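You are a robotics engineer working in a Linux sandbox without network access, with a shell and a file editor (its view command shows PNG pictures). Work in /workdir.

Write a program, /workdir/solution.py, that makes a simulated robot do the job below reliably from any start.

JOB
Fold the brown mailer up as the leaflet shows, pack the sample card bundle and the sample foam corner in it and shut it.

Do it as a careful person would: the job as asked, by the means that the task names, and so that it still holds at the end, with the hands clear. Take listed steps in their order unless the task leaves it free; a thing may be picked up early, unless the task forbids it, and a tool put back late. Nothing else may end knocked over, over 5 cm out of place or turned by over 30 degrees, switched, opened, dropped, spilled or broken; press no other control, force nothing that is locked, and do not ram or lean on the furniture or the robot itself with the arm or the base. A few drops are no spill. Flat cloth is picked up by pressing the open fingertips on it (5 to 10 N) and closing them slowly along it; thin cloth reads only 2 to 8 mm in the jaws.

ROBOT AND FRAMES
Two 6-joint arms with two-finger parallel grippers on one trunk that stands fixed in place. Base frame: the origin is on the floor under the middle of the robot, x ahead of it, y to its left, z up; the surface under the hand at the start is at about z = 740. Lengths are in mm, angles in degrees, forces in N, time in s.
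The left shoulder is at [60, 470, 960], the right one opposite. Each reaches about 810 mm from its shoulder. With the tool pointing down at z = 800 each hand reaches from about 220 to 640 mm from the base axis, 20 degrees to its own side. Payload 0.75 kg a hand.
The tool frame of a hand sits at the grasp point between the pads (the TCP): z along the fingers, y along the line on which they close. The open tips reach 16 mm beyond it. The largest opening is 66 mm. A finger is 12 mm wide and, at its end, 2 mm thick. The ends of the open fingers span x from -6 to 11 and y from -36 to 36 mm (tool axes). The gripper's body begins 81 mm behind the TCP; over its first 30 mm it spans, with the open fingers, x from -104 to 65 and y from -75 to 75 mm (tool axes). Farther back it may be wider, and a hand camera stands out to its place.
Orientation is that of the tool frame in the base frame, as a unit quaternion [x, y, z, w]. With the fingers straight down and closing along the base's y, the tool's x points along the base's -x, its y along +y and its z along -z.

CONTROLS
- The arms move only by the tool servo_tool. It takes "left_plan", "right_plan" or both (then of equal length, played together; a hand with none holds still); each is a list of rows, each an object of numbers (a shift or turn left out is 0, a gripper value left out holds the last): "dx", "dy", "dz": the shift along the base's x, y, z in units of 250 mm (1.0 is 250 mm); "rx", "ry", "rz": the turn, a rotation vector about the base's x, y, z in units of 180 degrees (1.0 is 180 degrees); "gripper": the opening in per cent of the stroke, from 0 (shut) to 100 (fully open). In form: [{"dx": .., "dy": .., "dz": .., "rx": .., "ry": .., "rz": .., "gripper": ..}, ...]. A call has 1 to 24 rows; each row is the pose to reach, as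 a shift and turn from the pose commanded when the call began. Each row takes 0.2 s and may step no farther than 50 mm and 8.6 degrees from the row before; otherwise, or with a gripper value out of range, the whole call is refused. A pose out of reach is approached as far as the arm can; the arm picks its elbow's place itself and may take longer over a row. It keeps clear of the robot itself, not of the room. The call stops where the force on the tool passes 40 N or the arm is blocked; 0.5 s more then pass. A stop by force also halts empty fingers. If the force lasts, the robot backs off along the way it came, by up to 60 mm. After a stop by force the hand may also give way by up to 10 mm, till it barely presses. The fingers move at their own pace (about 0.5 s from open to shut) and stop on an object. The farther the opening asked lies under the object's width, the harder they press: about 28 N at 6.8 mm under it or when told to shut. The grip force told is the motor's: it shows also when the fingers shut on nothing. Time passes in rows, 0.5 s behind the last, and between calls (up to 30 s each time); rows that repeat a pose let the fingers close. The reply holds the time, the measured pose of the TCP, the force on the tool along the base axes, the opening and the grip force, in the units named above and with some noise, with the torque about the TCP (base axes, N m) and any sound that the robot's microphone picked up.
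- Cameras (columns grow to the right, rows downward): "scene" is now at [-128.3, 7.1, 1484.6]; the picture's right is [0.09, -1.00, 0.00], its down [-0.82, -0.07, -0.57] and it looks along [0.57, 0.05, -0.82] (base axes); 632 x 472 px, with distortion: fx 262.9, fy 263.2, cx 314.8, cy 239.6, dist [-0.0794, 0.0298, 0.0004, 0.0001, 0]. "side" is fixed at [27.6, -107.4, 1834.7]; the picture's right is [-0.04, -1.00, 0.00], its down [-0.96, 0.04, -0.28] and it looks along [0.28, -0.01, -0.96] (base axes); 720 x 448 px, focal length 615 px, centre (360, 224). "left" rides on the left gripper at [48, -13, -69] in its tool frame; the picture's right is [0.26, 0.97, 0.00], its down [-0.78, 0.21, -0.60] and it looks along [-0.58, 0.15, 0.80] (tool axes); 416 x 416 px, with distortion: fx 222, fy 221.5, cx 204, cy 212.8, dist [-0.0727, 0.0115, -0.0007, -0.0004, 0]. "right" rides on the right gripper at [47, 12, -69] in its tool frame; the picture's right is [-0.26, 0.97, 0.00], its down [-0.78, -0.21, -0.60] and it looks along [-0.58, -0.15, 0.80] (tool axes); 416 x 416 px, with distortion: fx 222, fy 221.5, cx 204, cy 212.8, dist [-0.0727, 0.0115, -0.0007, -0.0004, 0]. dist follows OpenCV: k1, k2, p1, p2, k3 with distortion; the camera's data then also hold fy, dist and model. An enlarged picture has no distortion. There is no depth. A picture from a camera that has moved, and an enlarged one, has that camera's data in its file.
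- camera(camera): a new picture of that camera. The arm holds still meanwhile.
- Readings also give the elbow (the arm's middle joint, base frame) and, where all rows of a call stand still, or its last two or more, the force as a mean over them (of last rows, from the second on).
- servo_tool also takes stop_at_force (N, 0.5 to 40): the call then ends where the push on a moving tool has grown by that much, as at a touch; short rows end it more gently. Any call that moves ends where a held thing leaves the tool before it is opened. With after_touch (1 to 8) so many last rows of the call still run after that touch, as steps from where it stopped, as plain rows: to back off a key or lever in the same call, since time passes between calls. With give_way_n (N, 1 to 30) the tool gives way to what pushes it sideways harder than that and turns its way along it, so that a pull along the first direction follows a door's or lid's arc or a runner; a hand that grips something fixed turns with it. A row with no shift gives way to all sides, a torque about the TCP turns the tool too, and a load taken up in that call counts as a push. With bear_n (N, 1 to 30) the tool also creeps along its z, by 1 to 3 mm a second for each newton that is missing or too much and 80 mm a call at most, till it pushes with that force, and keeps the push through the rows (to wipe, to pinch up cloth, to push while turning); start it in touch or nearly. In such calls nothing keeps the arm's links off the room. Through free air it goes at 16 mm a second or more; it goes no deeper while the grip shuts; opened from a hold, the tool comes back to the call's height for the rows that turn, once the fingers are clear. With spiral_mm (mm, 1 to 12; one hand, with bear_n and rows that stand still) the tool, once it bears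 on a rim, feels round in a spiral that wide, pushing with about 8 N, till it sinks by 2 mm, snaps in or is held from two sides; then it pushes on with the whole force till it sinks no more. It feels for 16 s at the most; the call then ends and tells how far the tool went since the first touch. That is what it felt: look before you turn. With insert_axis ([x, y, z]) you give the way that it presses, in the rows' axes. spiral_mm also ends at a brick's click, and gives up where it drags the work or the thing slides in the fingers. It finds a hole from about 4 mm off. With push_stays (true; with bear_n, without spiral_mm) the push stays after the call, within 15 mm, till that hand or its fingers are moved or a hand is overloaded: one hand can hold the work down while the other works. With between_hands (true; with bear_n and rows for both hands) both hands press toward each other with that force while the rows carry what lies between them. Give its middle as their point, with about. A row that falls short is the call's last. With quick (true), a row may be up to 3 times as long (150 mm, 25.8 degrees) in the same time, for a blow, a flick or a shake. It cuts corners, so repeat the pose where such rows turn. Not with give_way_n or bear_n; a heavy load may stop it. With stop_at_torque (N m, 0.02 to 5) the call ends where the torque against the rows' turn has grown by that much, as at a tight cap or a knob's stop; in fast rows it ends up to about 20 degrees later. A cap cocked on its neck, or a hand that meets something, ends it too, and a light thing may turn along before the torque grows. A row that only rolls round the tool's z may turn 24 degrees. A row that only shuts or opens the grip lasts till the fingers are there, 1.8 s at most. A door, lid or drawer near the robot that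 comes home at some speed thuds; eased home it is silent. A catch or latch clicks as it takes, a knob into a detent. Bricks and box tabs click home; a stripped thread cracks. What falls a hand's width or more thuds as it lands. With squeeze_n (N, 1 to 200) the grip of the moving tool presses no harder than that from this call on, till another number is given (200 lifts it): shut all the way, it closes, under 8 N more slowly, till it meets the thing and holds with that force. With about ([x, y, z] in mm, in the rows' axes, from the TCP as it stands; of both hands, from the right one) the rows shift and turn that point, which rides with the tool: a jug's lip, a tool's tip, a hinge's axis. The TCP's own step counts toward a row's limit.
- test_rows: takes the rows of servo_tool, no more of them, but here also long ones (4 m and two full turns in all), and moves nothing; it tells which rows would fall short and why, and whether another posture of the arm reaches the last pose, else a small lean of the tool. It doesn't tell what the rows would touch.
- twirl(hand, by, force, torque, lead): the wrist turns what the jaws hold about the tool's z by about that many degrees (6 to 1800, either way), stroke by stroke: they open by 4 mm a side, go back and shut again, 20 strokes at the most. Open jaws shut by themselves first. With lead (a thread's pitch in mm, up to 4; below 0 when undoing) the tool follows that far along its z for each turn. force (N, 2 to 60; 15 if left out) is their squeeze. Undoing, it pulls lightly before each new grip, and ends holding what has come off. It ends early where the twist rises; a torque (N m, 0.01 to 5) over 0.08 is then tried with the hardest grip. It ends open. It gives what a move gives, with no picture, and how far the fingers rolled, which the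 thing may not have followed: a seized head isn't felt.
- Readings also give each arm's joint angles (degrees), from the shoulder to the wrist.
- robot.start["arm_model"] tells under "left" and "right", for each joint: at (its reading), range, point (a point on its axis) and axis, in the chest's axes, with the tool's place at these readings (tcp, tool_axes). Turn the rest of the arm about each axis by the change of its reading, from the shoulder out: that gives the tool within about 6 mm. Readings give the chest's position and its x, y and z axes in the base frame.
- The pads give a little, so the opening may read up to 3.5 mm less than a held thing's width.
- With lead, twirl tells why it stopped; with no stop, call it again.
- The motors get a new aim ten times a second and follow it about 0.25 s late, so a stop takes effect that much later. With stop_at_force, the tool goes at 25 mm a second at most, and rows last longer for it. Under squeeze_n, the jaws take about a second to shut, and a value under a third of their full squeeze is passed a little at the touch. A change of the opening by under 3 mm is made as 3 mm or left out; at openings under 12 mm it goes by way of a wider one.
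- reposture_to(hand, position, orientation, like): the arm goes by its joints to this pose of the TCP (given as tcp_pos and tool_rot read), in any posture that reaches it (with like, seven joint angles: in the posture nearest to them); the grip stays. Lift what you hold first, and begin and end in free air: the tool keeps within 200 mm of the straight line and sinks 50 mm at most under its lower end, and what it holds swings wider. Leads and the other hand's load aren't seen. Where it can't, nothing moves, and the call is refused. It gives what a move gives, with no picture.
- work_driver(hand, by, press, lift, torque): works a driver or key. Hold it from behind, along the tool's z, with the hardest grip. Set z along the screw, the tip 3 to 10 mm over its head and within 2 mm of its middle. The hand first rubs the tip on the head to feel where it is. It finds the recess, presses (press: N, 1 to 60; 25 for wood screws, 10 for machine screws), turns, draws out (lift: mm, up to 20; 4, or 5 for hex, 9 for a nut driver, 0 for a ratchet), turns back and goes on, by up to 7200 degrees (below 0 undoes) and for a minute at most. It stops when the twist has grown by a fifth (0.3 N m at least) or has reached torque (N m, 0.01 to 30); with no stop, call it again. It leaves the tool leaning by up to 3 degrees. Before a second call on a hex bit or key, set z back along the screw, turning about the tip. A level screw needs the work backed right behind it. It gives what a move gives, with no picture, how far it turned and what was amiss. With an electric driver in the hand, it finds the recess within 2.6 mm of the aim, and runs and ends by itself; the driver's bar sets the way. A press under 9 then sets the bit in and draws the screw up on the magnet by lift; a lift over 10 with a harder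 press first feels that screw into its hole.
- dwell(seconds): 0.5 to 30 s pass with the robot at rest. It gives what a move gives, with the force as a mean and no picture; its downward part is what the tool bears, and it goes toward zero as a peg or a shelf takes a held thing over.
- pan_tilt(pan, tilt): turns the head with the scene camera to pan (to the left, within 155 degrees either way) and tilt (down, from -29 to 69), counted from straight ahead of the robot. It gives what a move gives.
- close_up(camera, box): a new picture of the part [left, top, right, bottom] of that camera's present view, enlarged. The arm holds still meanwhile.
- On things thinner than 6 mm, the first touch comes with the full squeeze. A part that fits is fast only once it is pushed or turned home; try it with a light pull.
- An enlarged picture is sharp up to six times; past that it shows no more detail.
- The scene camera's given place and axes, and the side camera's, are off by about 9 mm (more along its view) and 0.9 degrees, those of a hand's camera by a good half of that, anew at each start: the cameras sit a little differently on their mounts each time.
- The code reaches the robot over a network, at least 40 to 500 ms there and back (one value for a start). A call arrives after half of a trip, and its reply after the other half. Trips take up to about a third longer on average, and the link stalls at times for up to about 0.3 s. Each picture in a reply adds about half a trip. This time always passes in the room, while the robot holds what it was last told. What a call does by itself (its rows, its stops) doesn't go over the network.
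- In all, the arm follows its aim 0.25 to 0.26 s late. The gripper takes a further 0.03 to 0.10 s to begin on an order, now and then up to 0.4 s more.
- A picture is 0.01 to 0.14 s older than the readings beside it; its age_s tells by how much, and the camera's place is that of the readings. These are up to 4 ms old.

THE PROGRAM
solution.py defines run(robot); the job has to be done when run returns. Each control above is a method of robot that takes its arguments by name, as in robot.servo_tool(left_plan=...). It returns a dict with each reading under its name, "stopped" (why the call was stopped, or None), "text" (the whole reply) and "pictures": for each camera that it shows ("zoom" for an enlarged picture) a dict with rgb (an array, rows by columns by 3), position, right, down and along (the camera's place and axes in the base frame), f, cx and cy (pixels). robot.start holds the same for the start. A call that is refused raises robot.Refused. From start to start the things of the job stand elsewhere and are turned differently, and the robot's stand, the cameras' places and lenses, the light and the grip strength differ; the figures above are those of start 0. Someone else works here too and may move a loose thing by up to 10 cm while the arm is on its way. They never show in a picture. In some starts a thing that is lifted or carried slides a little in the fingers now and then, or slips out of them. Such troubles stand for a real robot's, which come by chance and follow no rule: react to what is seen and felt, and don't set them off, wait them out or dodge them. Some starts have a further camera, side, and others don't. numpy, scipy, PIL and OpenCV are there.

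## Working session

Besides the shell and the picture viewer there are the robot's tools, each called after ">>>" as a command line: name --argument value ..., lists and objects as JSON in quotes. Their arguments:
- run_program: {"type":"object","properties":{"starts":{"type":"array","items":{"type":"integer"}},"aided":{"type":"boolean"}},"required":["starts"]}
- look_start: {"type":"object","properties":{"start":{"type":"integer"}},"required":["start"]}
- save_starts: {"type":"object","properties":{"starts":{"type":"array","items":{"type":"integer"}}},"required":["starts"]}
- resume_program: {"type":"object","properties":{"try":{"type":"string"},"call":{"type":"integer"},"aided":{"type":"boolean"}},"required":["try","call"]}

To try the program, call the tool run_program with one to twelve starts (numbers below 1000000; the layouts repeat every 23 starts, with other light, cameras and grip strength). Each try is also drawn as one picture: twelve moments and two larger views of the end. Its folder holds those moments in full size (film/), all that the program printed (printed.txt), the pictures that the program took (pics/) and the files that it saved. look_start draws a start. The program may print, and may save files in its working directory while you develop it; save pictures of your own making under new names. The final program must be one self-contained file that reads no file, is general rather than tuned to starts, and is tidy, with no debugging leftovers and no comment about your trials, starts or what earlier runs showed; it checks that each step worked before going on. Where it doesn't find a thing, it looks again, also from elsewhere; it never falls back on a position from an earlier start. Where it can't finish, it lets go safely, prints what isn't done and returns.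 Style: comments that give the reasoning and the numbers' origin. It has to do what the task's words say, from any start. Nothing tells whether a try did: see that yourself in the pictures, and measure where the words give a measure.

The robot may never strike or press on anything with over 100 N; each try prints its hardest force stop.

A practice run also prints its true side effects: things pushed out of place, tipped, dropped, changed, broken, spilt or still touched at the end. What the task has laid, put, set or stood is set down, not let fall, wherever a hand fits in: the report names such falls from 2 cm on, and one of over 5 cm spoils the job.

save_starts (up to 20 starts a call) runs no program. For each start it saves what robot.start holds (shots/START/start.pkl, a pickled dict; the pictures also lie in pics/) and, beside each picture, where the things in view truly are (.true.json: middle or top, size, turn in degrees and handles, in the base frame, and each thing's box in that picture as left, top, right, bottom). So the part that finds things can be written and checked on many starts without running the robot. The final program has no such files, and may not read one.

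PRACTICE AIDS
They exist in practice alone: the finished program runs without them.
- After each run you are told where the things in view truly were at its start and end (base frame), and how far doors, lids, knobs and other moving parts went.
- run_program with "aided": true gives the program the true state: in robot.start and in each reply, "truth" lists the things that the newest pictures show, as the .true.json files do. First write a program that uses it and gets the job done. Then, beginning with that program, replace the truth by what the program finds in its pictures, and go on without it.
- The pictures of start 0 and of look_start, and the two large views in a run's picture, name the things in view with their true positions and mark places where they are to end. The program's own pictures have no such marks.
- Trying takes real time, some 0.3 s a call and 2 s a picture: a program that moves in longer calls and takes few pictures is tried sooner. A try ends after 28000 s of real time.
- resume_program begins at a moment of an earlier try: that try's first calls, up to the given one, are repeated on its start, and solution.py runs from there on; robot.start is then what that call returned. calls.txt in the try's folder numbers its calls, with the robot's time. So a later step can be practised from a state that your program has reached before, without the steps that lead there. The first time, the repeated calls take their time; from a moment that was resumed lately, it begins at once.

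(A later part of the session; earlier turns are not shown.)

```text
truly, parts that move: brown mailer tuck flap turns from 90 (shut) to 0 (open) degrees: -0 at the start, -0 to 119.6 on the way, 88.2 at the end; brown mailer lid turns from 90 (shut) to 0 (open) degrees: -0 at the start, -16.7 to 91.4 on the way, 91.3 at the end; brown mailer right lid wing turns from 90 (shut) to 0 (open) degrees: 0 at the start, -2.2 to 172 on the way, 94.2 at the end; brown mailer left lid wing turns from 90 (shut) to 0 (open) degrees: 0 at the start, 0 to 172 on the way, 103.3 at the end; brown mailer left front ear turns from 90 (shut) to 0 (open) degrees: -0 at the start, -66.5 to 168.1 on the way, 89.5 at the end; brown mailer front wall turns from 90 (shut) to 0 (open) degrees: 0 at the start, 0 to 158.7 on the way, 89.3 at the end; brown mailer right back ear turns from 90 (shut) to 0 (open) degrees: 0 at the start, -2.1 to 155.9 on the way, 89.5 at the end; brown mailer back wall turns from 90 (shut) to 0 (open) degrees: -0 at the start, -2 to 127.2 on the way, 90 at the end
DONE

start 12: the program ran to its end; ended at 1594 s after 826 calls; force stops 3, the hardest at 40 N; side effects: none; picture: runs/113_start12/film.png
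truly, at the start (base frame, mm): brown mailer middle [387.0, 130.0, 741.0], turned -88.0 degrees; sample card bundle middle [391.0, 453.0, 748.0], turned 55.0 degrees; brown mailer inside top [391.0, 130.0, 743.0], turned -88.0 degrees; sample foam corner middle [531.0, -172.0, 748.0], turned 33.0 degrees; brown mailer right wall top middle [391.0, -30.0, 741.0], turned to 0.0 degrees (shut 90.0, open 0.0); brown mailer right inner wall middle [392.0, -64.0, 741.0], turned to 0.0 degrees (shut 90.0, open 0.0); brown mailer right outer wall middle [391.0, 5.0, 741.0], turned to -0.0 degrees (shut 90.0, open 0.0); brown mailer right front ear middle [304.0, 13.0, 741.0], turned to -0.0 degrees (shut 90.0, open 0.0); brown mailer right back ear middle [477.0, 18.0, 741.0], turned to 0.0 degrees (shut 90.0, open 0.0); brown mailer front wall middle [300.0, 128.0, 741.0], turned to 0.0 degrees (shut 90.0, open 0.0); brown mailer back wall middle [475.0, 132.0, 741.0], turned to -0.0 degrees (shut 90.0, open 0.0); brown mailer left wall top middle [383.0, 290.0, 741.0], turned to 0.0 degrees (shut 90.0, open 0.0); brown mailer left outer wall middle [384.0, 255.0, 741.0], turned to -0.0 degrees (shut 90.0, open 0.0); brown mailer left inner wall middle [382.0, 324.0, 741.0], turned to 0.0 degrees (shut 90.0, open 0.0); brown mailer left front ear middle [298.0, 243.0, 741.0], turned to -0.0 degrees (shut 90.0, open 0.0); brown mailer right lid wing middle [565.0, 30.0, 741.0], turned to 0.0 degrees (shut 90.0, open 0.0)
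truly, at the end (base frame, mm): brown mailer middle [335.0, 13.0, 741.0], turned -93.0 degrees; sample card bundle middle [338.0, 50.0, 751.0], turned -95.0 degrees; brown mailer inside top [339.0, 13.0, 743.0], turned -93.0 degrees; sample foam corner middle [322.0, -24.0, 751.0], turned -93.0 degrees; brown mailer left wall top middle [339.0, 103.0, 804.0], turned to 93.9 degrees (shut 90.0, open 0.0); brown mailer left lid wing middle [336.0, 89.0, 818.0], turned to 103.2 degrees (shut 90.0, open 0.0); brown mailer left front ear middle [308.0, 104.0, 771.0], turned to 89.5 degrees (shut 90.0, open 0.0); brown mailer left outer wall middle [339.0, 106.0, 773.0], turned to 89.6 degrees (shut 90.0, open 0.0); brown mailer left inner wall middle [339.0, 99.0, 773.0], turned to 85.5 degrees (shut 90.0, open 0.0); brown mailer right wall top middle [330.0, -77.0, 804.0], turned to 94.0 degrees (shut 90.0, open 0.0); brown mailer left back ear middle [370.0, 101.0, 771.0], turned to 89.5 degrees (shut 90.0, open 0.0); brown mailer right lid wing middle [327.0, -67.0, 817.0], turned to 95.6 degrees (shut 90.0, open 0.0); brown mailer right outer wall middle [330.0, -81.0, 773.0], turned to 89.6 degrees (shut 90.0, open 0.0); brown mailer right front ear middle [299.0, -76.0, 771.0], turned to 89.5 degrees (shut 90.0, open 0.0); brown mailer right inner wall middle [330.0, -74.0, 773.0], turned to 85.4 degrees (shut 90.0, open 0.0); brown mailer right back ear middle [361.0, -79.0, 771.0], turned to 89.5 degrees (shut 90.0, open 0.0)
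truly, parts that move: brown mailer right wall top turns from 90 (shut) to 0 (open) degrees: 0 at the start, -0.8 to 95 on the way, 94 at the end; brown mailer right inner wall turns from 90 (shut) to 0 (open) degrees: 0 at the start, -0.7 to 128.4 on the way, 85.4 at the end; brown mailer right outer wall turns from 90 (shut) to 0 (open) degrees: -0 at the start, -0.9 to 90.5 on the way, 89.6 at the end; brown mailer right front ear turns from 90 (shut) to 0 (open) degrees: -0 at the start, -76.6 to 170.7 on the way, 89.5 at the end; brown mailer right back ear turns from 90 (shut) to 0 (open) degrees: 0 at the start, -2.5 to 157.7 on the way, 89.5 at the end; brown mailer front wall turns from 90 (shut) to 0 (open) degrees: 0 at the start, 0 to 161 on the way, 90.8 at the end; brown mailer back wall turns from 90 (shut) to 0 (open) degrees: -0 at the start, -3 to 124.2 on the way, 91 at the end; brown mailer left wall top turns from 90 (shut) to 0 (open) degrees: 0 at the start, -6 to 95 on the way, 93.9 at the end
DONE

start 13: the program ran to its end; ended at 1252 s after 764 calls; force stops 0; side effects: none; picture: runs/113_start13/film.png
truly, at the start (base frame, mm): brown mailer middle [253.0, -77.0, 741.0], turned -82.0 degrees; sample card bundle middle [281.0, 252.0, 748.0], turned 71.0 degrees; brown mailer inside top [257.0, -77.0, 743.0], turned -82.0 degrees; sample foam corner middle [360.0, -388.0, 748.0], turned -158.0 degrees; brown mailer left back ear middle [324.0, 49.0, 741.0], turned to 0.0 degrees (shut 90.0, open 0.0); brown mailer right back ear middle [355.0, -179.0, 741.0], turned to 0.0 degrees (shut 90.0, open 0.0); brown mailer left lid wing middle [412.0, 51.0, 741.0], turned to 0.0 degrees (shut 90.0, open 0.0);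 brown mailer right wall top middle [275.0, -235.0, 741.0], turned to 0.0 degrees (shut 90.0, open 0.0); brown mailer right outer wall middle [270.0, -201.0, 741.0], turned to -0.0 degrees (shut 90.0, open 0.0); brown mailer right inner wall middle [279.0, -269.0, 741.0], turned to 0.0 degrees (shut 90.0, open 0.0); brown mailer right lid wing middle [441.0, -158.0, 741.0], turned to 0.0 degrees (shut 90.0, open 0.0); brown mailer left wall top middle [232.0, 81.0, 741.0], turned to 0.0 degrees (shut 90.0, open 0.0); brown mailer left outer wall middle [236.0, 47.0, 741.0], turned to -0.0 degrees (shut 90.0, open 0.0); brown mailer left inner wall middle [227.0, 115.0, 741.0], turned to 0.0 degrees (shut 90.0, open 0.0); brown mailer back wall middle [341.0, -65.0, 741.0], turned to -0.0 degrees (shut 90.0, open 0.0); brown mailer lid middle [426.0, -54.0, 741.0], turned to -0.0 degrees (shut 90.0, open 0.0)
truly, at the end (base frame, mm): brown mailer middle [339.0, 8.0, 741.0], turned -83.0 degrees; sample card bundle middle [333.0, 46.0, 751.0], turned -85.0 degrees; brown mailer inside top [343.0, 8.0, 743.0], turned -83.0 degrees; sample foam corner middle [334.0, -29.0, 751.0], turned -82.0 degrees; brown mailer left lid wing middle [385.0, 120.0, 860.0], turned to -0.1 degrees (shut 90.0, open 0.0); mailer leaflet middle [592.0, -402.0, 873.0], turned -89.0 degrees; brown mailer left wall top middle [328.0, 97.0, 804.0], turned to 93.0 degrees (shut 90.0, open 0.0); brown mailer left outer wall middle [327.0, 101.0, 773.0], turned to 89.6 degrees (shut 90.0, open 0.0); brown mailer left back ear middle [359.0, 101.0, 772.0], turned to 89.5 degrees (shut 90.0, open 0.0); brown mailer left front ear middle [296.0, 93.0, 772.0], turned to 89.5 degrees (shut 90.0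, open 0.0); brown mailer left inner wall middle [328.0, 94.0, 773.0], turned to 86.3 degrees (shut 90.0, open 0.0); brown mailer right wall top middle [350.0, -82.0, 804.0], turned to 94.1 degrees (shut 90.0, open 0.0); brown mailer right lid wing middle [386.0, -68.0, 861.0], turned to 93.4 degrees (shut 90.0, open 0.0); brown mailer right front ear middle [319.0, -86.0, 772.0], turned to 89.5 degrees (shut 90.0, open 0.0); brown mailer right outer wall middle [351.0, -85.0, 773.0], turned to 89.6 degrees (shut 90.0, open 0.0); brown mailer right inner wall middle [350.0, -78.0, 773.0], turned to 85.2 degrees (shut 90.0, open 0.0)
truly, parts that move: brown mailer left back ear turns from 90 (shut) to 0 (open) degrees: 0 at the start, -2.9 to 155.6 on the way, 89.5 at the end; brown mailer right back ear turns from 90 (shut) to 0 (open) degrees: 0 at the start, -3 to 157.7 on the way, 89.5 at the end; brown mailer left lid wing turns from 90 (shut) to 0 (open) degrees: 0 at the start, -0.1 to 52.1 on the way, -0.1 at the end; brown mailer right wall top turns from 90 (shut) to 0 (open) degrees: 0 at the start, -0.4 to 95.1 on the way, 94.1 at the end; brown mailer right outer wall turns from 90 (shut) to 0 (open) degrees: -0 at the start, -0 to 90.5 on the way, 89.6 at the end; brown mailer right inner wall turns from 90 (shut) to 0 (open) degrees: 0 at the start, 0 to 131.1 on the way, 85.2 at the end; brown mailer right lid wing turns from 90 (shut) to 0 (open) degrees: 0 at the start, -2.1 to 172 on the way, 93.4 at the end; brown mailer left wall top turns from 90 (shut) to 0 (open) degrees: 0 at the start, -4.5 to 95 on the way, 93 at the end
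FAILED the flap panel does not stay folded

start 14: the program ran to its end; ended at 1540 s after 762 calls; force stops 1, the hardest at 40 N; side effects: none; picture: runs/113_start14/film.png
truly, at the start (base frame, mm): brown mailer middle [353.0, -128.0, 741.0], turned -121.0 degrees; sample card bundle middle [412.0, 150.0, 748.0], turned -54.0 degrees; brown mailer inside top [356.0, -130.0, 743.0], turned -121.0 degrees; sample foam corner middle [412.0, -426.0, 748.0], turned 9.0 degrees; brown mailer left front ear middle [337.0, 15.0, 741.0], turned to -0.0 degrees (shut 90.0, open 0.0); brown mailer left outer wall middle [417.0, -20.0, 741.0], turned to -0.0 degrees (shut 90.0, open 0.0); brown mailer left wall top middle [435.0, 9.0, 741.0], turned to 0.0 degrees (shut 90.0, open 0.0); brown mailer left inner wall middle [452.0, 39.0, 741.0], turned to 0.0 degrees (shut 90.0, open 0.0); brown mailer front wall middle [278.0, -83.0, 741.0], turned to 0.0 degrees (shut 90.0, open 0.0); brown mailer left back ear middle [486.0, -74.0, 741.0], turned to 0.0 degrees (shut 90.0, open 0.0); brown mailer right inner wall middle [253.0, -294.0, 741.0], turned to 0.0 degrees (shut 90.0, open 0.0); brown mailer right wall top middle [271.0, -265.0, 741.0], turned to 0.0 degrees (shut 90.0, open 0.0); brown mailer right back ear middle [368.0, -271.0, 741.0], turned to 0.0 degrees (shut 90.0, open 0.0); brown mailer right outer wall middle [289.0, -235.0, 741.0], turned to -0.0 degrees (shut 90.0, open 0.0); brown mailer back wall middle [429.0, -173.0, 741.0], turned to -0.0 degrees (shut 90.0, open 0.0); brown mailer right lid wing middle [449.0, -308.0, 741.0], turned to 0.0 degrees (shut 90.0, open 0.0)
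truly, at the end (base frame, mm): brown mailer middle [347.0, 7.0, 741.0], turned -91.0 degrees; sample card bundle middle [347.0, 45.0, 751.0], turned -92.0 degrees; brown mailer inside top [351.0, 7.0, 743.0], turned -91.0 degrees; sample foam corner middle [337.0, -28.0, 751.0], turned -91.0 degrees; brown mailer left wall top middle [348.0, 97.0, 804.0], turned to 93.9 degrees (shut 90.0, open 0.0); brown mailer left outer wall middle [348.0, 101.0, 773.0], turned to 89.6 degrees (shut 90.0, open 0.0); brown mailer left front ear middle [316.0, 98.0, 772.0], turned to 89.5 degrees (shut 90.0, open 0.0); brown mailer right wall top middle [345.0, -83.0, 804.0], turned to 94.0 degrees (shut 90.0, open 0.0); brown mailer left inner wall middle [348.0, 93.0, 773.0], turned to 85.4 degrees (shut 90.0, open 0.0); brown mailer left back ear middle [379.0, 97.0, 771.0], turned to 89.5 degrees (shut 90.0, open 0.0); brown mailer left lid wing middle [349.0, 84.0, 780.0], turned to 103.2 degrees (shut 90.0, open 0.0); brown mailer right outer wall middle [345.0, -86.0, 773.0], turned to 89.6 degrees (shut 90.0, open 0.0); brown mailer right front ear middle [314.0, -83.0, 772.0], turned to 89.5 degrees (shut 90.0, open 0.0); brown mailer right inner wall middle [345.0, -79.0, 773.0], turned to 85.3 degrees (shut 90.0, open 0.0); brown mailer right back ear middle [376.0, -83.0, 771.0], turned to 89.5 degrees (shut 90.0, open 0.0); brown mailer right lid wing middle [347.0, -72.0, 779.0], turned to 97.1 degrees (shut 90.0, open 0.0)
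truly, parts that move: brown mailer left front ear turns from 90 (shut) to 0 (open) degrees: -0 at the start, -75.5 to 170.4 on the way, 89.5 at the end; brown mailer left outer wall turns from 90 (shut) to 0 (open) degrees: -0 at the start, -0 to 90.5 on the way, 89.6 at the end; brown mailer left wall top turns from 90 (shut) to 0 (open) degrees: 0 at the start, -6.5 to 95 on the way, 93.9 at the end; brown mailer left inner wall turns from 90 (shut) to 0 (open) degrees: 0 at the start, 0 to 135.8 on the way, 85.4 at the end; brown mailer front wall turns from 90 (shut) to 0 (open) degrees: 0 at the start, -0.6 to 160.8 on the way, 89.3 at the end; brown mailer left back ear turns from 90 (shut) to 0 (open) degrees: 0 at the start, 0 to 158.5 on the way, 89.5 at the end; brown mailer right inner wall turns from 90 (shut) to 0 (open) degrees: 0 at the start, -0.3 to 131.1 on the way, 85.3 at the end; brown mailer right wall top turns from 90 (shut) to 0 (open) degrees: 0 at the start, -1.4 to 95.1 on the way, 94 at the end
DONE

start 15: the program ran to its end; ended at 1350 s after 712 calls; force stops 0; side effects: sample box right dust is still touched; picture: runs/113_start15/film.png
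truly, at the start (base frame, mm): brown mailer middle [328.0, -53.0, 741.0], turned -111.0 degrees; sample card bundle middle [323.0, 226.0, 748.0], turned -2.0 degrees; brown mailer inside top [332.0, -55.0, 743.0], turned -111.0 degrees; sample foam corner middle [343.0, -340.0, 748.0], turned 90.0 degrees; brown mailer left outer wall middle [373.0, 63.0, 741.0], turned to -0.0 degrees (shut 90.0, open 0.0); brown mailer right lid wing middle [453.0, -215.0, 741.0], turned to 0.0 degrees (shut 90.0, open 0.0); brown mailer left wall top middle [386.0, 96.0, 741.0], turned to 0.0 degrees (shut 90.0, open 0.0); brown mailer left front ear middle [289.0, 85.0, 741.0], turned to -0.0 degrees (shut 90.0, open 0.0); brown mailer left inner wall middle [398.0, 128.0, 741.0], turned to 0.0 degrees (shut 90.0, open 0.0); brown mailer left back ear middle [451.0, 22.0, 741.0], turned to 0.0 degrees (shut 90.0, open 0.0); brown mailer right back ear middle [367.0, -192.0, 741.0], turned to 0.0 degrees (shut 90.0, open 0.0); brown mailer front wall middle [246.0, -22.0, 741.0], turned to 0.0 degrees (shut 90.0, open 0.0); mailer leaflet middle [722.0, -416.0, 873.0], turned -92.0 degrees; brown mailer back wall middle [410.0, -85.0, 741.0], turned to -0.0 degrees (shut 90.0, open 0.0); brown mailer right inner wall middle [258.0, -234.0, 741.0], turned to 0.0 degrees (shut 90.0, open 0.0); brown mailer right wall top middle [270.0, -202.0, 741.0], turned to 0.0 degrees (shut 90.0, open 0.0)
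truly, at the end (base frame, mm): brown mailer middle [259.0, -302.0, 839.0], turned -123.0 degrees; sample card bundle middle [292.0, -276.0, 795.0], turned -123.0 degrees; brown mailer inside top [261.0, -305.0, 838.0], turned -123.0 degrees; sample foam corner middle [272.0, -319.0, 833.0], turned -123.0 degrees; brown mailer right lid wing middle [336.0, -398.0, 941.0], turned to 33.7 degrees (shut 90.0, open 0.0); brown mailer right wall top middle [282.0, -356.0, 931.0], turned to 92.9 degrees (shut 90.0, open 0.0); brown mailer right back ear middle [259.0, -380.0, 901.0], turned to 89.5 degrees (shut 90.0, open 0.0); brown mailer right outer wall middle [253.0, -357.0, 921.0], turned to 89.6 degrees (shut 90.0, open 0.0); brown mailer right inner wall middle [256.0, -353.0, 916.0], turned to 86.4 degrees (shut 90.0, open 0.0); brown mailer right front ear middle [246.0, -329.0, 935.0], turned to 89.5 degrees (shut 90.0, open 0.0); brown mailer lid middle [376.0, -351.0, 860.0], turned to 3.6 degrees (shut 90.0, open 0.0); brown mailer back wall middle [299.0, -349.0, 822.0], turned to 90.2 degrees (shut 90.0, open 0.0); brown mailer tuck flap middle [450.0, -351.0, 898.0], turned to 0.1 degrees (shut 90.0, open 0.0); brown mailer front wall middle [276.0, -257.0, 883.0], turned to 89.8 degrees (shut 90.0, open 0.0); brown mailer left wall top middle [349.0, -253.0, 800.0], turned to 93.8 degrees (shut 90.0, open 0.0); brown mailer left inner wall middle [320.0, -254.0, 789.0], turned to 85.6 degrees (shut 90.0, open 0.0)
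truly, parts that move: brown mailer left outer wall turns from 90 (shut) to 0 (open) degrees: -0 at the start, -0.1 to 90.5 on the way, 89.6 at the end; brown mailer right lid wing turns from 90 (shut) to 0 (open) degrees: 0 at the start, -22.2 to 37.2 on the way, 33.7 at the end; brown mailer left wall top turns from 90 (shut) to 0 (open) degrees: 0 at the start, -0.6 to 95.1 on the way, 93.8 at the end; brown mailer left front ear turns from 90 (shut) to 0 (open) degrees: -0 at the start, -75.5 to 167.5 on the way, 89.5 at the end; brown mailer left inner wall turns from 90 (shut) to 0 (open) degrees: 0 at the start, 0 to 137.8 on the way, 85.6 at the end; brown mailer left back ear turns from 90 (shut) to 0 (open) degrees: 0 at the start, -1.3 to 158.2 on the way, 89.5 at the end; brown mailer right back ear turns from 90 (shut) to 0 (open) degrees: 0 at the start, -2.8 to 157.2 on the way, 89.5 at the end; brown mailer front wall turns from 90 (shut) to 0 (open) degrees: 0 at the start, 0 to 160.8 on the way, 89.8 at the end
FAILED the flap panel does not stay folded

start 16: the program ran to its end; ended at 1437 s after 883 calls; force stops 2, the hardest at 42 N; side effects: none; picture: runs/113_start16/film.png
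truly, at the start (base frame, mm): brown mailer middle [325.0, -21.0, 741.0], turned -80.0 degrees; sample card bundle middle [371.0, 244.0, 748.0], turned -78.0 degrees; brown mailer inside top [329.0, -20.0, 743.0], turned -80.0 degrees; sample foam corner middle [410.0, -340.0, 748.0], turned -62.0 degrees; brown mailer right wall top middle [354.0, -178.0, 741.0], turned to 0.0 degrees (shut 90.0, open 0.0); brown mailer right inner wall middle [360.0, -212.0, 741.0], turned to 0.0 degrees (shut 90.0, open 0.0); brown mailer right outer wall middle [348.0, -144.0, 741.0], turned to -0.0 degrees (shut 90.0, open 0.0); brown mailer right back ear middle [431.0, -118.0, 741.0], turned to 0.0 degrees (shut 90.0, open 0.0); brown mailer right front ear middle [261.0, -150.0, 741.0], turned to -0.0 degrees (shut 90.0, open 0.0); brown mailer right lid wing middle [516.0, -93.0, 741.0], turned to 0.0 degrees (shut 90.0, open 0.0); brown mailer back wall middle [412.0, -5.0, 741.0], turned to -0.0 degrees (shut 90.0, open 0.0); brown mailer front wall middle [239.0, -37.0, 741.0], turned to 0.0 degrees (shut 90.0, open 0.0); brown mailer left outer wall middle [303.0, 102.0, 741.0], turned to -0.0 degrees (shut 90.0, open 0.0); brown mailer left wall top middle [296.0, 136.0, 741.0], turned to 0.0 degrees (shut 90.0, open 0.0); brown mailer left inner wall middle [290.0, 170.0, 741.0], turned to 0.0 degrees (shut 90.0, open 0.0); brown mailer left back ear middle [390.0, 108.0, 741.0], turned to 0.0 degrees (shut 90.0, open 0.0)
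truly, at the end (base frame, mm): brown mailer middle [330.0, 5.0, 741.0], turned -89.0 degrees; sample card bundle middle [330.0, 46.0, 751.0], turned -91.0 degrees; brown mailer inside top [334.0, 5.0, 743.0], turned -89.0 degrees; sample foam corner middle [315.0, -30.0, 751.0], turned -89.0 degrees; brown mailer left wall top middle [328.0, 95.0, 804.0], turned to 93.8 degrees (shut 90.0, open 0.0); brown mailer left outer wall middle [328.0, 99.0, 773.0], turned to 89.6 degrees (shut 90.0, open 0.0); brown mailer right wall top middle [332.0, -85.0, 804.0], turned to 94.0 degrees (shut 90.0, open 0.0); brown mailer left front ear middle [296.0, 95.0, 772.0], turned to 89.5 degrees (shut 90.0, open 0.0); brown mailer left inner wall middle [328.0, 92.0, 773.0], turned to 85.6 degrees (shut 90.0, open 0.0); brown mailer left back ear middle [359.0, 96.0, 771.0], turned to 89.5 degrees (shut 90.0, open 0.0); brown mailer left lid wing middle [329.0, 82.0, 780.0], turned to 103.2 degrees (shut 90.0, open 0.0); brown mailer right outer wall middle [332.0, -88.0, 773.0], turned to 89.6 degrees (shut 90.0, open 0.0); brown mailer right front ear middle [300.0, -86.0, 772.0], turned to 89.5 degrees (shut 90.0, open 0.0); brown mailer right inner wall middle [332.0, -81.0, 773.0], turned to 85.3 degrees (shut 90.0, open 0.0); brown mailer right back ear middle [363.0, -84.0, 771.0], turned to 89.5 degrees (shut 90.0, open 0.0); brown mailer right lid wing middle [333.0, -75.0, 779.0], turned to 94.0 degrees (shut 90.0, open 0.0)
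truly, parts that move: brown mailer right wall top turns from 90 (shut) to 0 (open) degrees: 0 at the start, -3.5 to 95.1 on the way, 94 at the end; brown mailer right inner wall turns from 90 (shut) to 0 (open) degrees: 0 at the start, -0.6 to 132.5 on the way, 85.3 at the end; brown mailer right outer wall turns from 90 (shut) to 0 (open) degrees: -0 at the start, -0.5 to 90.5 on the way, 89.6 at the end; brown mailer right back ear turns from 90 (shut) to 0 (open) degrees: 0 at the start, -4.8 to 156.6 on the way, 89.5 at the end; brown mailer right front ear turns from 90 (shut) to 0 (open) degrees: -0 at the start, -74.3 to 168.5 on the way, 89.5 at the end; brown mailer right lid wing turns from 90 (shut) to 0 (open) degrees: 0 at the start, -1.7 to 172 on the way, 94 at the end; brown mailer back wall turns from 90 (shut) to 0 (open) degrees: -0 at the start, -0.1 to 125.3 on the way, 90.2 at the end; brown mailer front wall turns from 90 (shut) to 0 (open) degrees: 0 at the start, 0 to 160.8 on the way, 89.4 at the end
DONE

start 18: the program ran to its end; ended at 1292 s after 754 calls; force stops 0; side effects: sample box right dust is still touched; picture: runs/113_start18/film.png
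truly, at the start (base frame, mm): brown mailer middle [326.0, -28.0, 741.0], turned -123.0 degrees; sample card bundle middle [570.0, 274.0, 748.0], turned -39.0 degrees; brown mailer inside top [329.0, -30.0, 743.0], turned -123.0 degrees; sample foam corner middle [451.0, -327.0, 748.0], turned -56.0 degrees; brown mailer right back ear middle [335.0, -172.0, 741.0], turned to 0.0 degrees (shut 90.0, open 0.0); brown mailer right outer wall middle [257.0, -132.0, 741.0], turned to -0.0 degrees (shut 90.0, open 0.0); brown mailer back wall middle [399.0, -77.0, 741.0], turned to -0.0 degrees (shut 90.0, open 0.0); brown mailer right wall top middle [238.0, -162.0, 741.0], turned to 0.0 degrees (shut 90.0, open 0.0); brown mailer right lid wing middle [414.0, -212.0, 741.0], turned to 0.0 degrees (shut 90.0, open 0.0); brown mailer right inner wall middle [219.0, -190.0, 741.0], turned to 0.0 degrees (shut 90.0, open 0.0); brown mailer lid middle [471.0, -124.0, 741.0], turned to -0.0 degrees (shut 90.0, open 0.0); brown mailer right front ear middle [190.0, -76.0, 741.0], turned to -0.0 degrees (shut 90.0, open 0.0); brown mailer front wall middle [253.0, 20.0, 741.0], turned to 0.0 degrees (shut 90.0, open 0.0); brown mailer left back ear middle [462.0, 20.0, 741.0], turned to 0.0 degrees (shut 90.0, open 0.0); brown mailer tuck flap middle [540.0, -170.0, 741.0], turned to -0.0 degrees (shut 90.0, open 0.0); brown mailer left outer wall middle [395.0, 76.0, 741.0], turned to -0.0 degrees (shut 90.0, open 0.0)
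truly, at the end (base frame, mm): brown mailer middle [246.0, -306.0, 836.0], turned -127.0 degrees; sample card bundle middle [281.0, -282.0, 792.0], turned -127.0 degrees; brown mailer inside top [248.0, -309.0, 835.0], turned -127.0 degrees; sample foam corner middle [260.0, -323.0, 832.0], turned -127.0 degrees; brown mailer right lid wing middle [321.0, -398.0, 947.0], turned to 32.1 degrees (shut 90.0, open 0.0); brown mailer right wall top middle [265.0, -354.0, 933.0], turned to 92.9 degrees (shut 90.0, open 0.0); brown mailer right back ear middle [245.0, -381.0, 902.0], turned to 89.5 degrees (shut 90.0, open 0.0); brown mailer right outer wall middle [236.0, -356.0, 920.0], turned to 89.6 degrees (shut 90.0, open 0.0); brown mailer right inner wall middle [239.0, -352.0, 915.0], turned to 86.4 degrees (shut 90.0, open 0.0); brown mailer right front ear middle [228.0, -328.0, 932.0], turned to 89.5 degrees (shut 90.0, open 0.0); brown mailer lid middle [365.0, -353.0, 866.0], turned to -0.8 degrees (shut 90.0, open 0.0); brown mailer back wall middle [289.0, -353.0, 825.0], turned to 90.1 degrees (shut 90.0, open 0.0); brown mailer tuck flap middle [437.0, -354.0, 905.0], turned to 0.1 degrees (shut 90.0, open 0.0); brown mailer front wall middle [259.0, -258.0, 878.0], turned to 90.6 degrees (shut 90.0, open 0.0); brown mailer left lid wing middle [395.0, -286.0, 811.0], turned to 72.3 degrees (shut 90.0, open 0.0); brown mailer left wall top middle [337.0, -256.0, 800.0], turned to 93.5 degrees (shut 90.0, open 0.0)
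truly, parts that move: brown mailer right back ear turns from 90 (shut) to 0 (open) degrees: 0 at the start, -3.5 to 155.2 on the way, 89.5 at the end; brown mailer right outer wall turns from 90 (shut) to 0 (open) degrees: -0 at the start, -0 to 90.5 on the way, 89.6 at the end; brown mailer back wall turns from 90 (shut) to 0 (open) degrees: -0 at the start, -0 to 123 on the way, 90.1 at the end; brown mailer right wall top turns from 90 (shut) to 0 (open) degrees: 0 at the start, -0.8 to 95.1 on the way, 92.9 at the end; brown mailer right lid wing turns from 90 (shut) to 0 (open) degrees: 0 at the start, -29.5 to 71.5 on the way, 32.1 at the end; brown mailer right inner wall turns from 90 (shut) to 0 (open) degrees: 0 at the start, 0 to 129.1 on the way, 86.4 at the end; brown mailer lid turns from 90 (shut) to 0 (open) degrees: -0 at the start, -11.2 to 40.6 on the way, -0.8 at the end; brown mailer right front ear turns from 90 (shut) to 0 (open) degrees: -0 at the start, -65.9 to 168.1 on the way, 89.5 at the end
FAILED the flap panel does not stay folded

start 19: the program ran to its end; ended at 1216 s after 732 calls; force stops 1, the hardest at 40 N; side effects: none; picture: runs/113_start19/film.png
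truly, at the start (base frame, mm): brown mailer middle [312.0, -130.0, 741.0], turned -77.0 degrees; sample card bundle middle [450.0, 192.0, 748.0], turned -41.0 degrees; brown mailer inside top [316.0, -129.0, 743.0], turned -77.0 degrees; sample foam corner middle [393.0, -464.0, 748.0], turned -72.0 degrees; brown mailer left back ear middle [371.0, 1.0, 741.0], turned to 0.0 degrees (shut 90.0, open 0.0); brown mailer left outer wall middle [284.0, -8.0, 741.0], turned to -0.0 degrees (shut 90.0, open 0.0); brown mailer left wall top middle [276.0, 26.0, 741.0], turned to 0.0 degrees (shut 90.0, open 0.0); brown mailer left inner wall middle [269.0, 59.0, 741.0], turned to 0.0 degrees (shut 90.0, open 0.0); brown mailer left lid wing middle [459.0, 11.0, 741.0], turned to 0.0 degrees (shut 90.0, open 0.0); brown mailer back wall middle [398.0, -111.0, 741.0], turned to -0.0 degrees (shut 90.0, open 0.0); brown mailer left front ear middle [202.0, -37.0, 741.0], turned to -0.0 degrees (shut 90.0, open 0.0); brown mailer lid middle [482.0, -92.0, 741.0], turned to -0.0 degrees (shut 90.0, open 0.0); brown mailer front wall middle [226.0, -150.0, 741.0], turned to 0.0 degrees (shut 90.0, open 0.0); brown mailer right inner wall middle [355.0, -320.0, 741.0], turned to 0.0 degrees (shut 90.0, open 0.0); brown mailer right wall top middle [347.0, -286.0, 741.0], turned to 0.0 degrees (shut 90.0, open 0.0); brown mailer tuck flap middle [563.0, -74.0, 741.0], turned to -0.0 degrees (shut 90.0, open 0.0)
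truly, at the end (base frame, mm): brown mailer middle [352.0, 13.0, 741.0], turned -94.0 degrees; sample card bundle middle [358.0, 50.0, 751.0], turned -94.0 degrees; brown mailer inside top [356.0, 13.0, 743.0], turned -94.0 degrees; sample foam corner middle [338.0, -20.0, 751.0], turned -93.0 degrees; brown mailer left wall top middle [358.0, 103.0, 804.0], turned to 93.7 degrees (shut 90.0, open 0.0); brown mailer left front ear middle [326.0, 105.0, 772.0], turned to 89.5 degrees (shut 90.0, open 0.0); brown mailer left outer wall middle [358.0, 107.0, 773.0], turned to 89.6 degrees (shut 90.0, open 0.0); brown mailer right wall top middle [347.0, -77.0, 804.0], turned to 93.9 degrees (shut 90.0, open 0.0); brown mailer left inner wall middle [358.0, 99.0, 773.0], turned to 85.6 degrees (shut 90.0, open 0.0); brown mailer left lid wing middle [358.0, 90.0, 780.0], turned to 103.2 degrees (shut 90.0, open 0.0); brown mailer left back ear middle [389.0, 101.0, 771.0], turned to 89.5 degrees (shut 90.0, open 0.0); brown mailer right outer wall middle [346.0, -80.0, 773.0], turned to 89.6 degrees (shut 90.0, open 0.0); brown mailer right front ear middle [315.0, -75.0, 772.0], turned to 89.5 degrees (shut 90.0, open 0.0); brown mailer right inner wall middle [347.0, -73.0, 773.0], turned to 85.4 degrees (shut 90.0, open 0.0); brown mailer right back ear middle [378.0, -79.0, 771.0], turned to 89.5 degrees (shut 90.0, open 0.0); brown mailer right lid wing middle [348.0, -67.0, 779.0], turned to 93.9 degrees (shut 90.0, open 0.0)
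truly, parts that move: brown mailer left back ear turns from 90 (shut) to 0 (open) degrees: 0 at the start, -2.6 to 153.6 on the way, 89.5 at the end; brown mailer left outer wall turns from 90 (shut) to 0 (open) degrees: -0 at the start, -0 to 90.5 on the way, 89.6 at the end; brown mailer left wall top turns from 90 (shut) to 0 (open) degrees: 0 at the start, -0.4 to 95 on the way, 93.7 at the end; brown mailer left inner wall turns from 90 (shut) to 0 (open) degrees: 0 at the start, 0 to 138.5 on the way, 85.6 at the end; brown mailer left lid wing turns from 90 (shut) to 0 (open) degrees: 0 at the start, 0 to 172 on the way, 103.2 at the end; brown mailer back wall turns from 90 (shut) to 0 (open) degrees: -0 at the start, -0.1 to 129.6 on the way, 91.2 at the end; brown mailer left front ear turns from 90 (shut) to 0 (open) degrees: -0 at the start, -69 to 167.2 on the way, 89.5 at the end; brown mailer lid turns from 90 (shut) to 0 (open) degrees: -0 at the start, -20.1 to 91.5 on the way, 91.4 at the end
DONE

start 20: the program ran to its end; ended at 1594 s after 754 calls; force stops 2, the hardest at 44 N; side effects: none; picture: runs/113_start20/film.png
truly, at the start (base frame, mm): brown mailer middle [302.0, 71.0, 741.0], turned -92.0 degrees; sample card bundle middle [419.0, 401.0, 748.0], turned -49.0 degrees; brown mailer inside top [306.0, 71.0, 743.0], turned -92.0 degrees; sample foam corner middle [455.0, -176.0, 748.0], turned 13.0 degrees; brown mailer left inner wall middle [308.0, 265.0, 741.0], turned to 0.0 degrees (shut 90.0, open 0.0); brown mailer right back ear middle [385.0, -46.0, 741.0], turned to 0.0 degrees (shut 90.0, open 0.0); brown mailer right outer wall middle [298.0, -54.0, 741.0], turned to -0.0 degrees (shut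 90.0, open 0.0); brown mailer right wall top middle [297.0, -88.0, 741.0], turned to 0.0 degrees (shut 90.0, open 0.0); brown mailer left wall top middle [307.0, 231.0, 741.0], turned to 0.0 degrees (shut 90.0, open 0.0); brown mailer right inner wall middle [296.0, -123.0, 741.0], turned to 0.0 degrees (shut 90.0, open 0.0); brown mailer left back ear middle [392.0, 184.0, 741.0], turned to 0.0 degrees (shut 90.0, open 0.0); brown mailer left outer wall middle [306.0, 196.0, 741.0], turned to -0.0 degrees (shut 90.0, open 0.0); brown mailer right lid wing middle [474.0, -39.0, 741.0], turned to 0.0 degrees (shut 90.0, open 0.0); brown mailer back wall middle [390.0, 69.0, 741.0], turned to -0.0 degrees (shut 90.0, open 0.0); brown mailer left lid wing middle [480.0, 171.0, 741.0], turned to 0.0 degrees (shut 90.0, open 0.0); brown mailer right front ear middle [212.0, -41.0, 741.0], turned to -0.0 degrees (shut 90.0, open 0.0)
truly, at the end (base frame, mm): brown mailer middle [361.0, 16.0, 741.0], turned -86.0 degrees; sample card bundle middle [360.0, 56.0, 751.0], turned -88.0 degrees; brown mailer inside top [365.0, 16.0, 743.0], turned -86.0 degrees; sample foam corner middle [357.0, -19.0, 751.0], turned -87.0 degrees; brown mailer left wall top middle [354.0, 106.0, 804.0], turned to 93.8 degrees (shut 90.0, open 0.0); brown mailer left outer wall middle [354.0, 109.0, 773.0], turned to 89.6 degrees (shut 90.0, open 0.0); brown mailer left front ear middle [323.0, 104.0, 772.0], turned to 89.5 degrees (shut 90.0, open 0.0); brown mailer left inner wall middle [355.0, 102.0, 773.0], turned to 85.5 degrees (shut 90.0, open 0.0); brown mailer left back ear middle [385.0, 108.0, 771.0], turned to 89.5 degrees (shut 90.0, open 0.0); brown mailer right wall top middle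 [368.0, -74.0, 804.0], turned to 93.8 degrees (shut 90.0, open 0.0); brown mailer left lid wing middle [356.0, 93.0, 780.0], turned to 103.3 degrees (shut 90.0, open 0.0); brown mailer right front ear middle [336.0, -76.0, 772.0], turned to 89.5 degrees (shut 90.0, open 0.0); brown mailer right outer wall middle [368.0, -77.0, 773.0], turned to 89.6 degrees (shut 90.0, open 0.0); brown mailer right inner wall middle [368.0, -70.0, 773.0], turned to 85.5 degrees (shut 90.0, open 0.0); brown mailer right lid wing middle [368.0, -63.0, 779.0], turned to 97.4 degrees (shut 90.0, open 0.0); brown mailer right back ear middle [399.0, -71.0, 771.0], turned to 89.5 degrees (shut 90.0, open 0.0)
truly, parts that move: brown mailer left inner wall turns from 90 (shut) to 0 (open) degrees: 0 at the start, -0.2 to 133.8 on the way, 85.5 at the end; brown mailer right back ear turns from 90 (shut) to 0 (open) degrees: 0 at the start, -3.8 to 156.7 on the way, 89.5 at the end; brown mailer right outer wall turns from 90 (shut) to 0 (open) degrees: -0 at the start, -0.9 to 90.5 on the way, 89.6 at the end; brown mailer right wall top turns from 90 (shut) to 0 (open) degrees: 0 at the start, -0.5 to 95.1 on the way, 93.8 at the end; brown mailer left wall top turns from 90 (shut) to 0 (open) degrees: 0 at the start, -5.8 to 95 on the way, 93.8 at the end; brown mailer right inner wall turns from 90 (shut) to 0 (open) degrees: 0 at the start, 0 to 130.2 on the way, 85.5 at the end; brown mailer left back ear turns from 90 (shut) to 0 (open) degrees: 0 at the start, -1.7 to 154.6 on the way, 89.5 at the end; brown mailer left outer wall turns from 90 (shut) to 0 (open) degrees: -0 at the start, -1.4 to 90.5 on the way, 89.6 at the end
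DONE

start 21: the program ran to its end; ended at 1703 s after 870 calls; force stops 8, the hardest at 51 N; side effects: none; picture: runs/113_start21/film.png
truly, at the start (base frame, mm): brown mailer middle [279.0, -58.0, 741.0], turned -113.0 degrees; sample card bundle middle [534.0, 138.0, 748.0], turned -76.0 degrees; brown mailer inside top [282.0, -60.0, 743.0], turned -113.0 degrees; sample foam corner middle [305.0, -322.0, 748.0], turned -94.0 degrees; brown mailer left wall top middle [341.0, 89.0, 741.0], turned to 0.0 degrees (shut 90.0, open 0.0); brown mailer left inner wall middle [355.0, 120.0, 741.0], turned to 0.0 degrees (shut 90.0, open 0.0); brown mailer right lid wing middle [398.0, -224.0, 741.0], turned to 0.0 degrees (shut 90.0, open 0.0); brown mailer left outer wall middle [328.0, 57.0, 741.0], turned to -0.0 degrees (shut 90.0, open 0.0); brown mailer right back ear middle [313.0, -198.0, 741.0], turned to 0.0 degrees (shut 90.0, open 0.0); brown mailer left front ear middle [244.0, 81.0, 741.0], turned to -0.0 degrees (shut 90.0, open 0.0); brown mailer left back ear middle [403.0, 13.0, 741.0], turned to 0.0 degrees (shut 90.0, open 0.0); brown mailer right wall top middle [216.0, -206.0, 741.0], turned to 0.0 degrees (shut 90.0, open 0.0); brown mailer right inner wall middle [203.0, -237.0, 741.0], turned to 0.0 degrees (shut 90.0, open 0.0); brown mailer right outer wall middle [230.0, -173.0, 741.0], turned to -0.0 degrees (shut 90.0, open 0.0); brown mailer lid middle [439.0, -127.0, 741.0], turned to -0.0 degrees (shut 90.0, open 0.0); brown mailer back wall middle [360.0, -93.0, 741.0], turned to -0.0 degrees (shut 90.0, open 0.0)
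truly, at the end (base frame, mm): brown mailer middle [275.0, -17.0, 741.0], turned -124.0 degrees; sample card bundle middle [293.0, 19.0, 751.0], turned -124.0 degrees; brown mailer inside top [278.0, -19.0, 743.0], turned -124.0 degrees; sample foam corner middle [238.0, -42.0, 751.0], turned -124.0 degrees; brown mailer right lid wing middle [253.0, -98.0, 857.0], turned to 96.0 degrees (shut 90.0, open 0.0); brown mailer right back ear middle [251.0, -109.0, 771.0], turned to 89.5 degrees (shut 90.0, open 0.0); brown mailer right wall top middle [225.0, -92.0, 804.0], turned to 93.2 degrees (shut 90.0, open 0.0); brown mailer right outer wall middle [223.0, -95.0, 773.0], turned to 89.6 degrees (shut 90.0, open 0.0); brown mailer lid middle [317.0, -45.0, 859.0], turned to 4.4 degrees (shut 90.0, open 0.0); brown mailer right inner wall middle [227.0, -89.0, 773.0], turned to 86.1 degrees (shut 90.0, open 0.0); brown mailer tuck flap middle [294.0, -30.0, 931.0], turned to 45.5 degrees (shut 90.0, open 0.0); mailer leaflet middle [667.0, -366.0, 873.0], turned -88.0 degrees; brown mailer left front ear middle [299.0, 75.0, 771.0], turned to 89.5 degrees (shut 90.0, open 0.0); brown mailer left wall top middle [325.0, 58.0, 804.0], turned to 93.5 degrees (shut 90.0, open 0.0); brown mailer left lid wing middle [347.0, 41.0, 857.0], turned to 73.1 degrees (shut 90.0, open 0.0); brown mailer left outer wall middle [327.0, 61.0, 773.0], turned to 89.6 degrees (shut 90.0, open 0.0)
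truly, parts that move: brown mailer left wall top turns from 90 (shut) to 0 (open) degrees: 0 at the start, -4.9 to 95.8 on the way, 93.5 at the end; brown mailer left inner wall turns from 90 (shut) to 0 (open) degrees: 0 at the start, 0 to 135.6 on the way, 85.8 at the end; brown mailer right lid wing turns from 90 (shut) to 0 (open) degrees: 0 at the start, -1.6 to 172 on the way, 96 at the end; brown mailer left outer wall turns from 90 (shut) to 0 (open) degrees: -0 at the start, -0 to 90.5 on the way, 89.6 at the end; brown mailer right back ear turns from 90 (shut) to 0 (open) degrees: 0 at the start, -3.5 to 157.2 on the way, 89.5 at the end; brown mailer left front ear turns from 90 (shut) to 0 (open) degrees: -0 at the start, -77.2 to 167.5 on the way, 89.5 at the end; brown mailer left back ear turns from 90 (shut) to 0 (open) degrees: 0 at the start, -1.1 to 155 on the way, 89.5 at the end; brown mailer right wall top turns from 90 (shut) to 0 (open) degrees: 0 at the start, -1.2 to 95 on the way, 93.2 at the end
FAILED the lid is not shut
```

```bash
cd /workdir; ls; ls runs | tail -20; wc -l src/*.py
```

```text
dev
mont.py
pics
runs
shots
solution.py
src
start0
v
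110_start3
110_start4
110_start6
110_start7
110_start8
110_start9
111_start3
112_start0
113_start12
113_start13
113_start14
113_start15
113_start16
113_start18
113_start19
113_start2
113_start20
113_start21
113_start5
113_start9
    61 src/a_geom.py
    87 src/b_model.py
   192 src/c_vision.py
   277 src/d_arm.py
   195 src/e_find.py
   174 src/f_cell.py
   129 src/g_hands.py
   484 src/h_fold.py
   224 src/i_pack.py
   243 src/j_job.py
  2066 total
```

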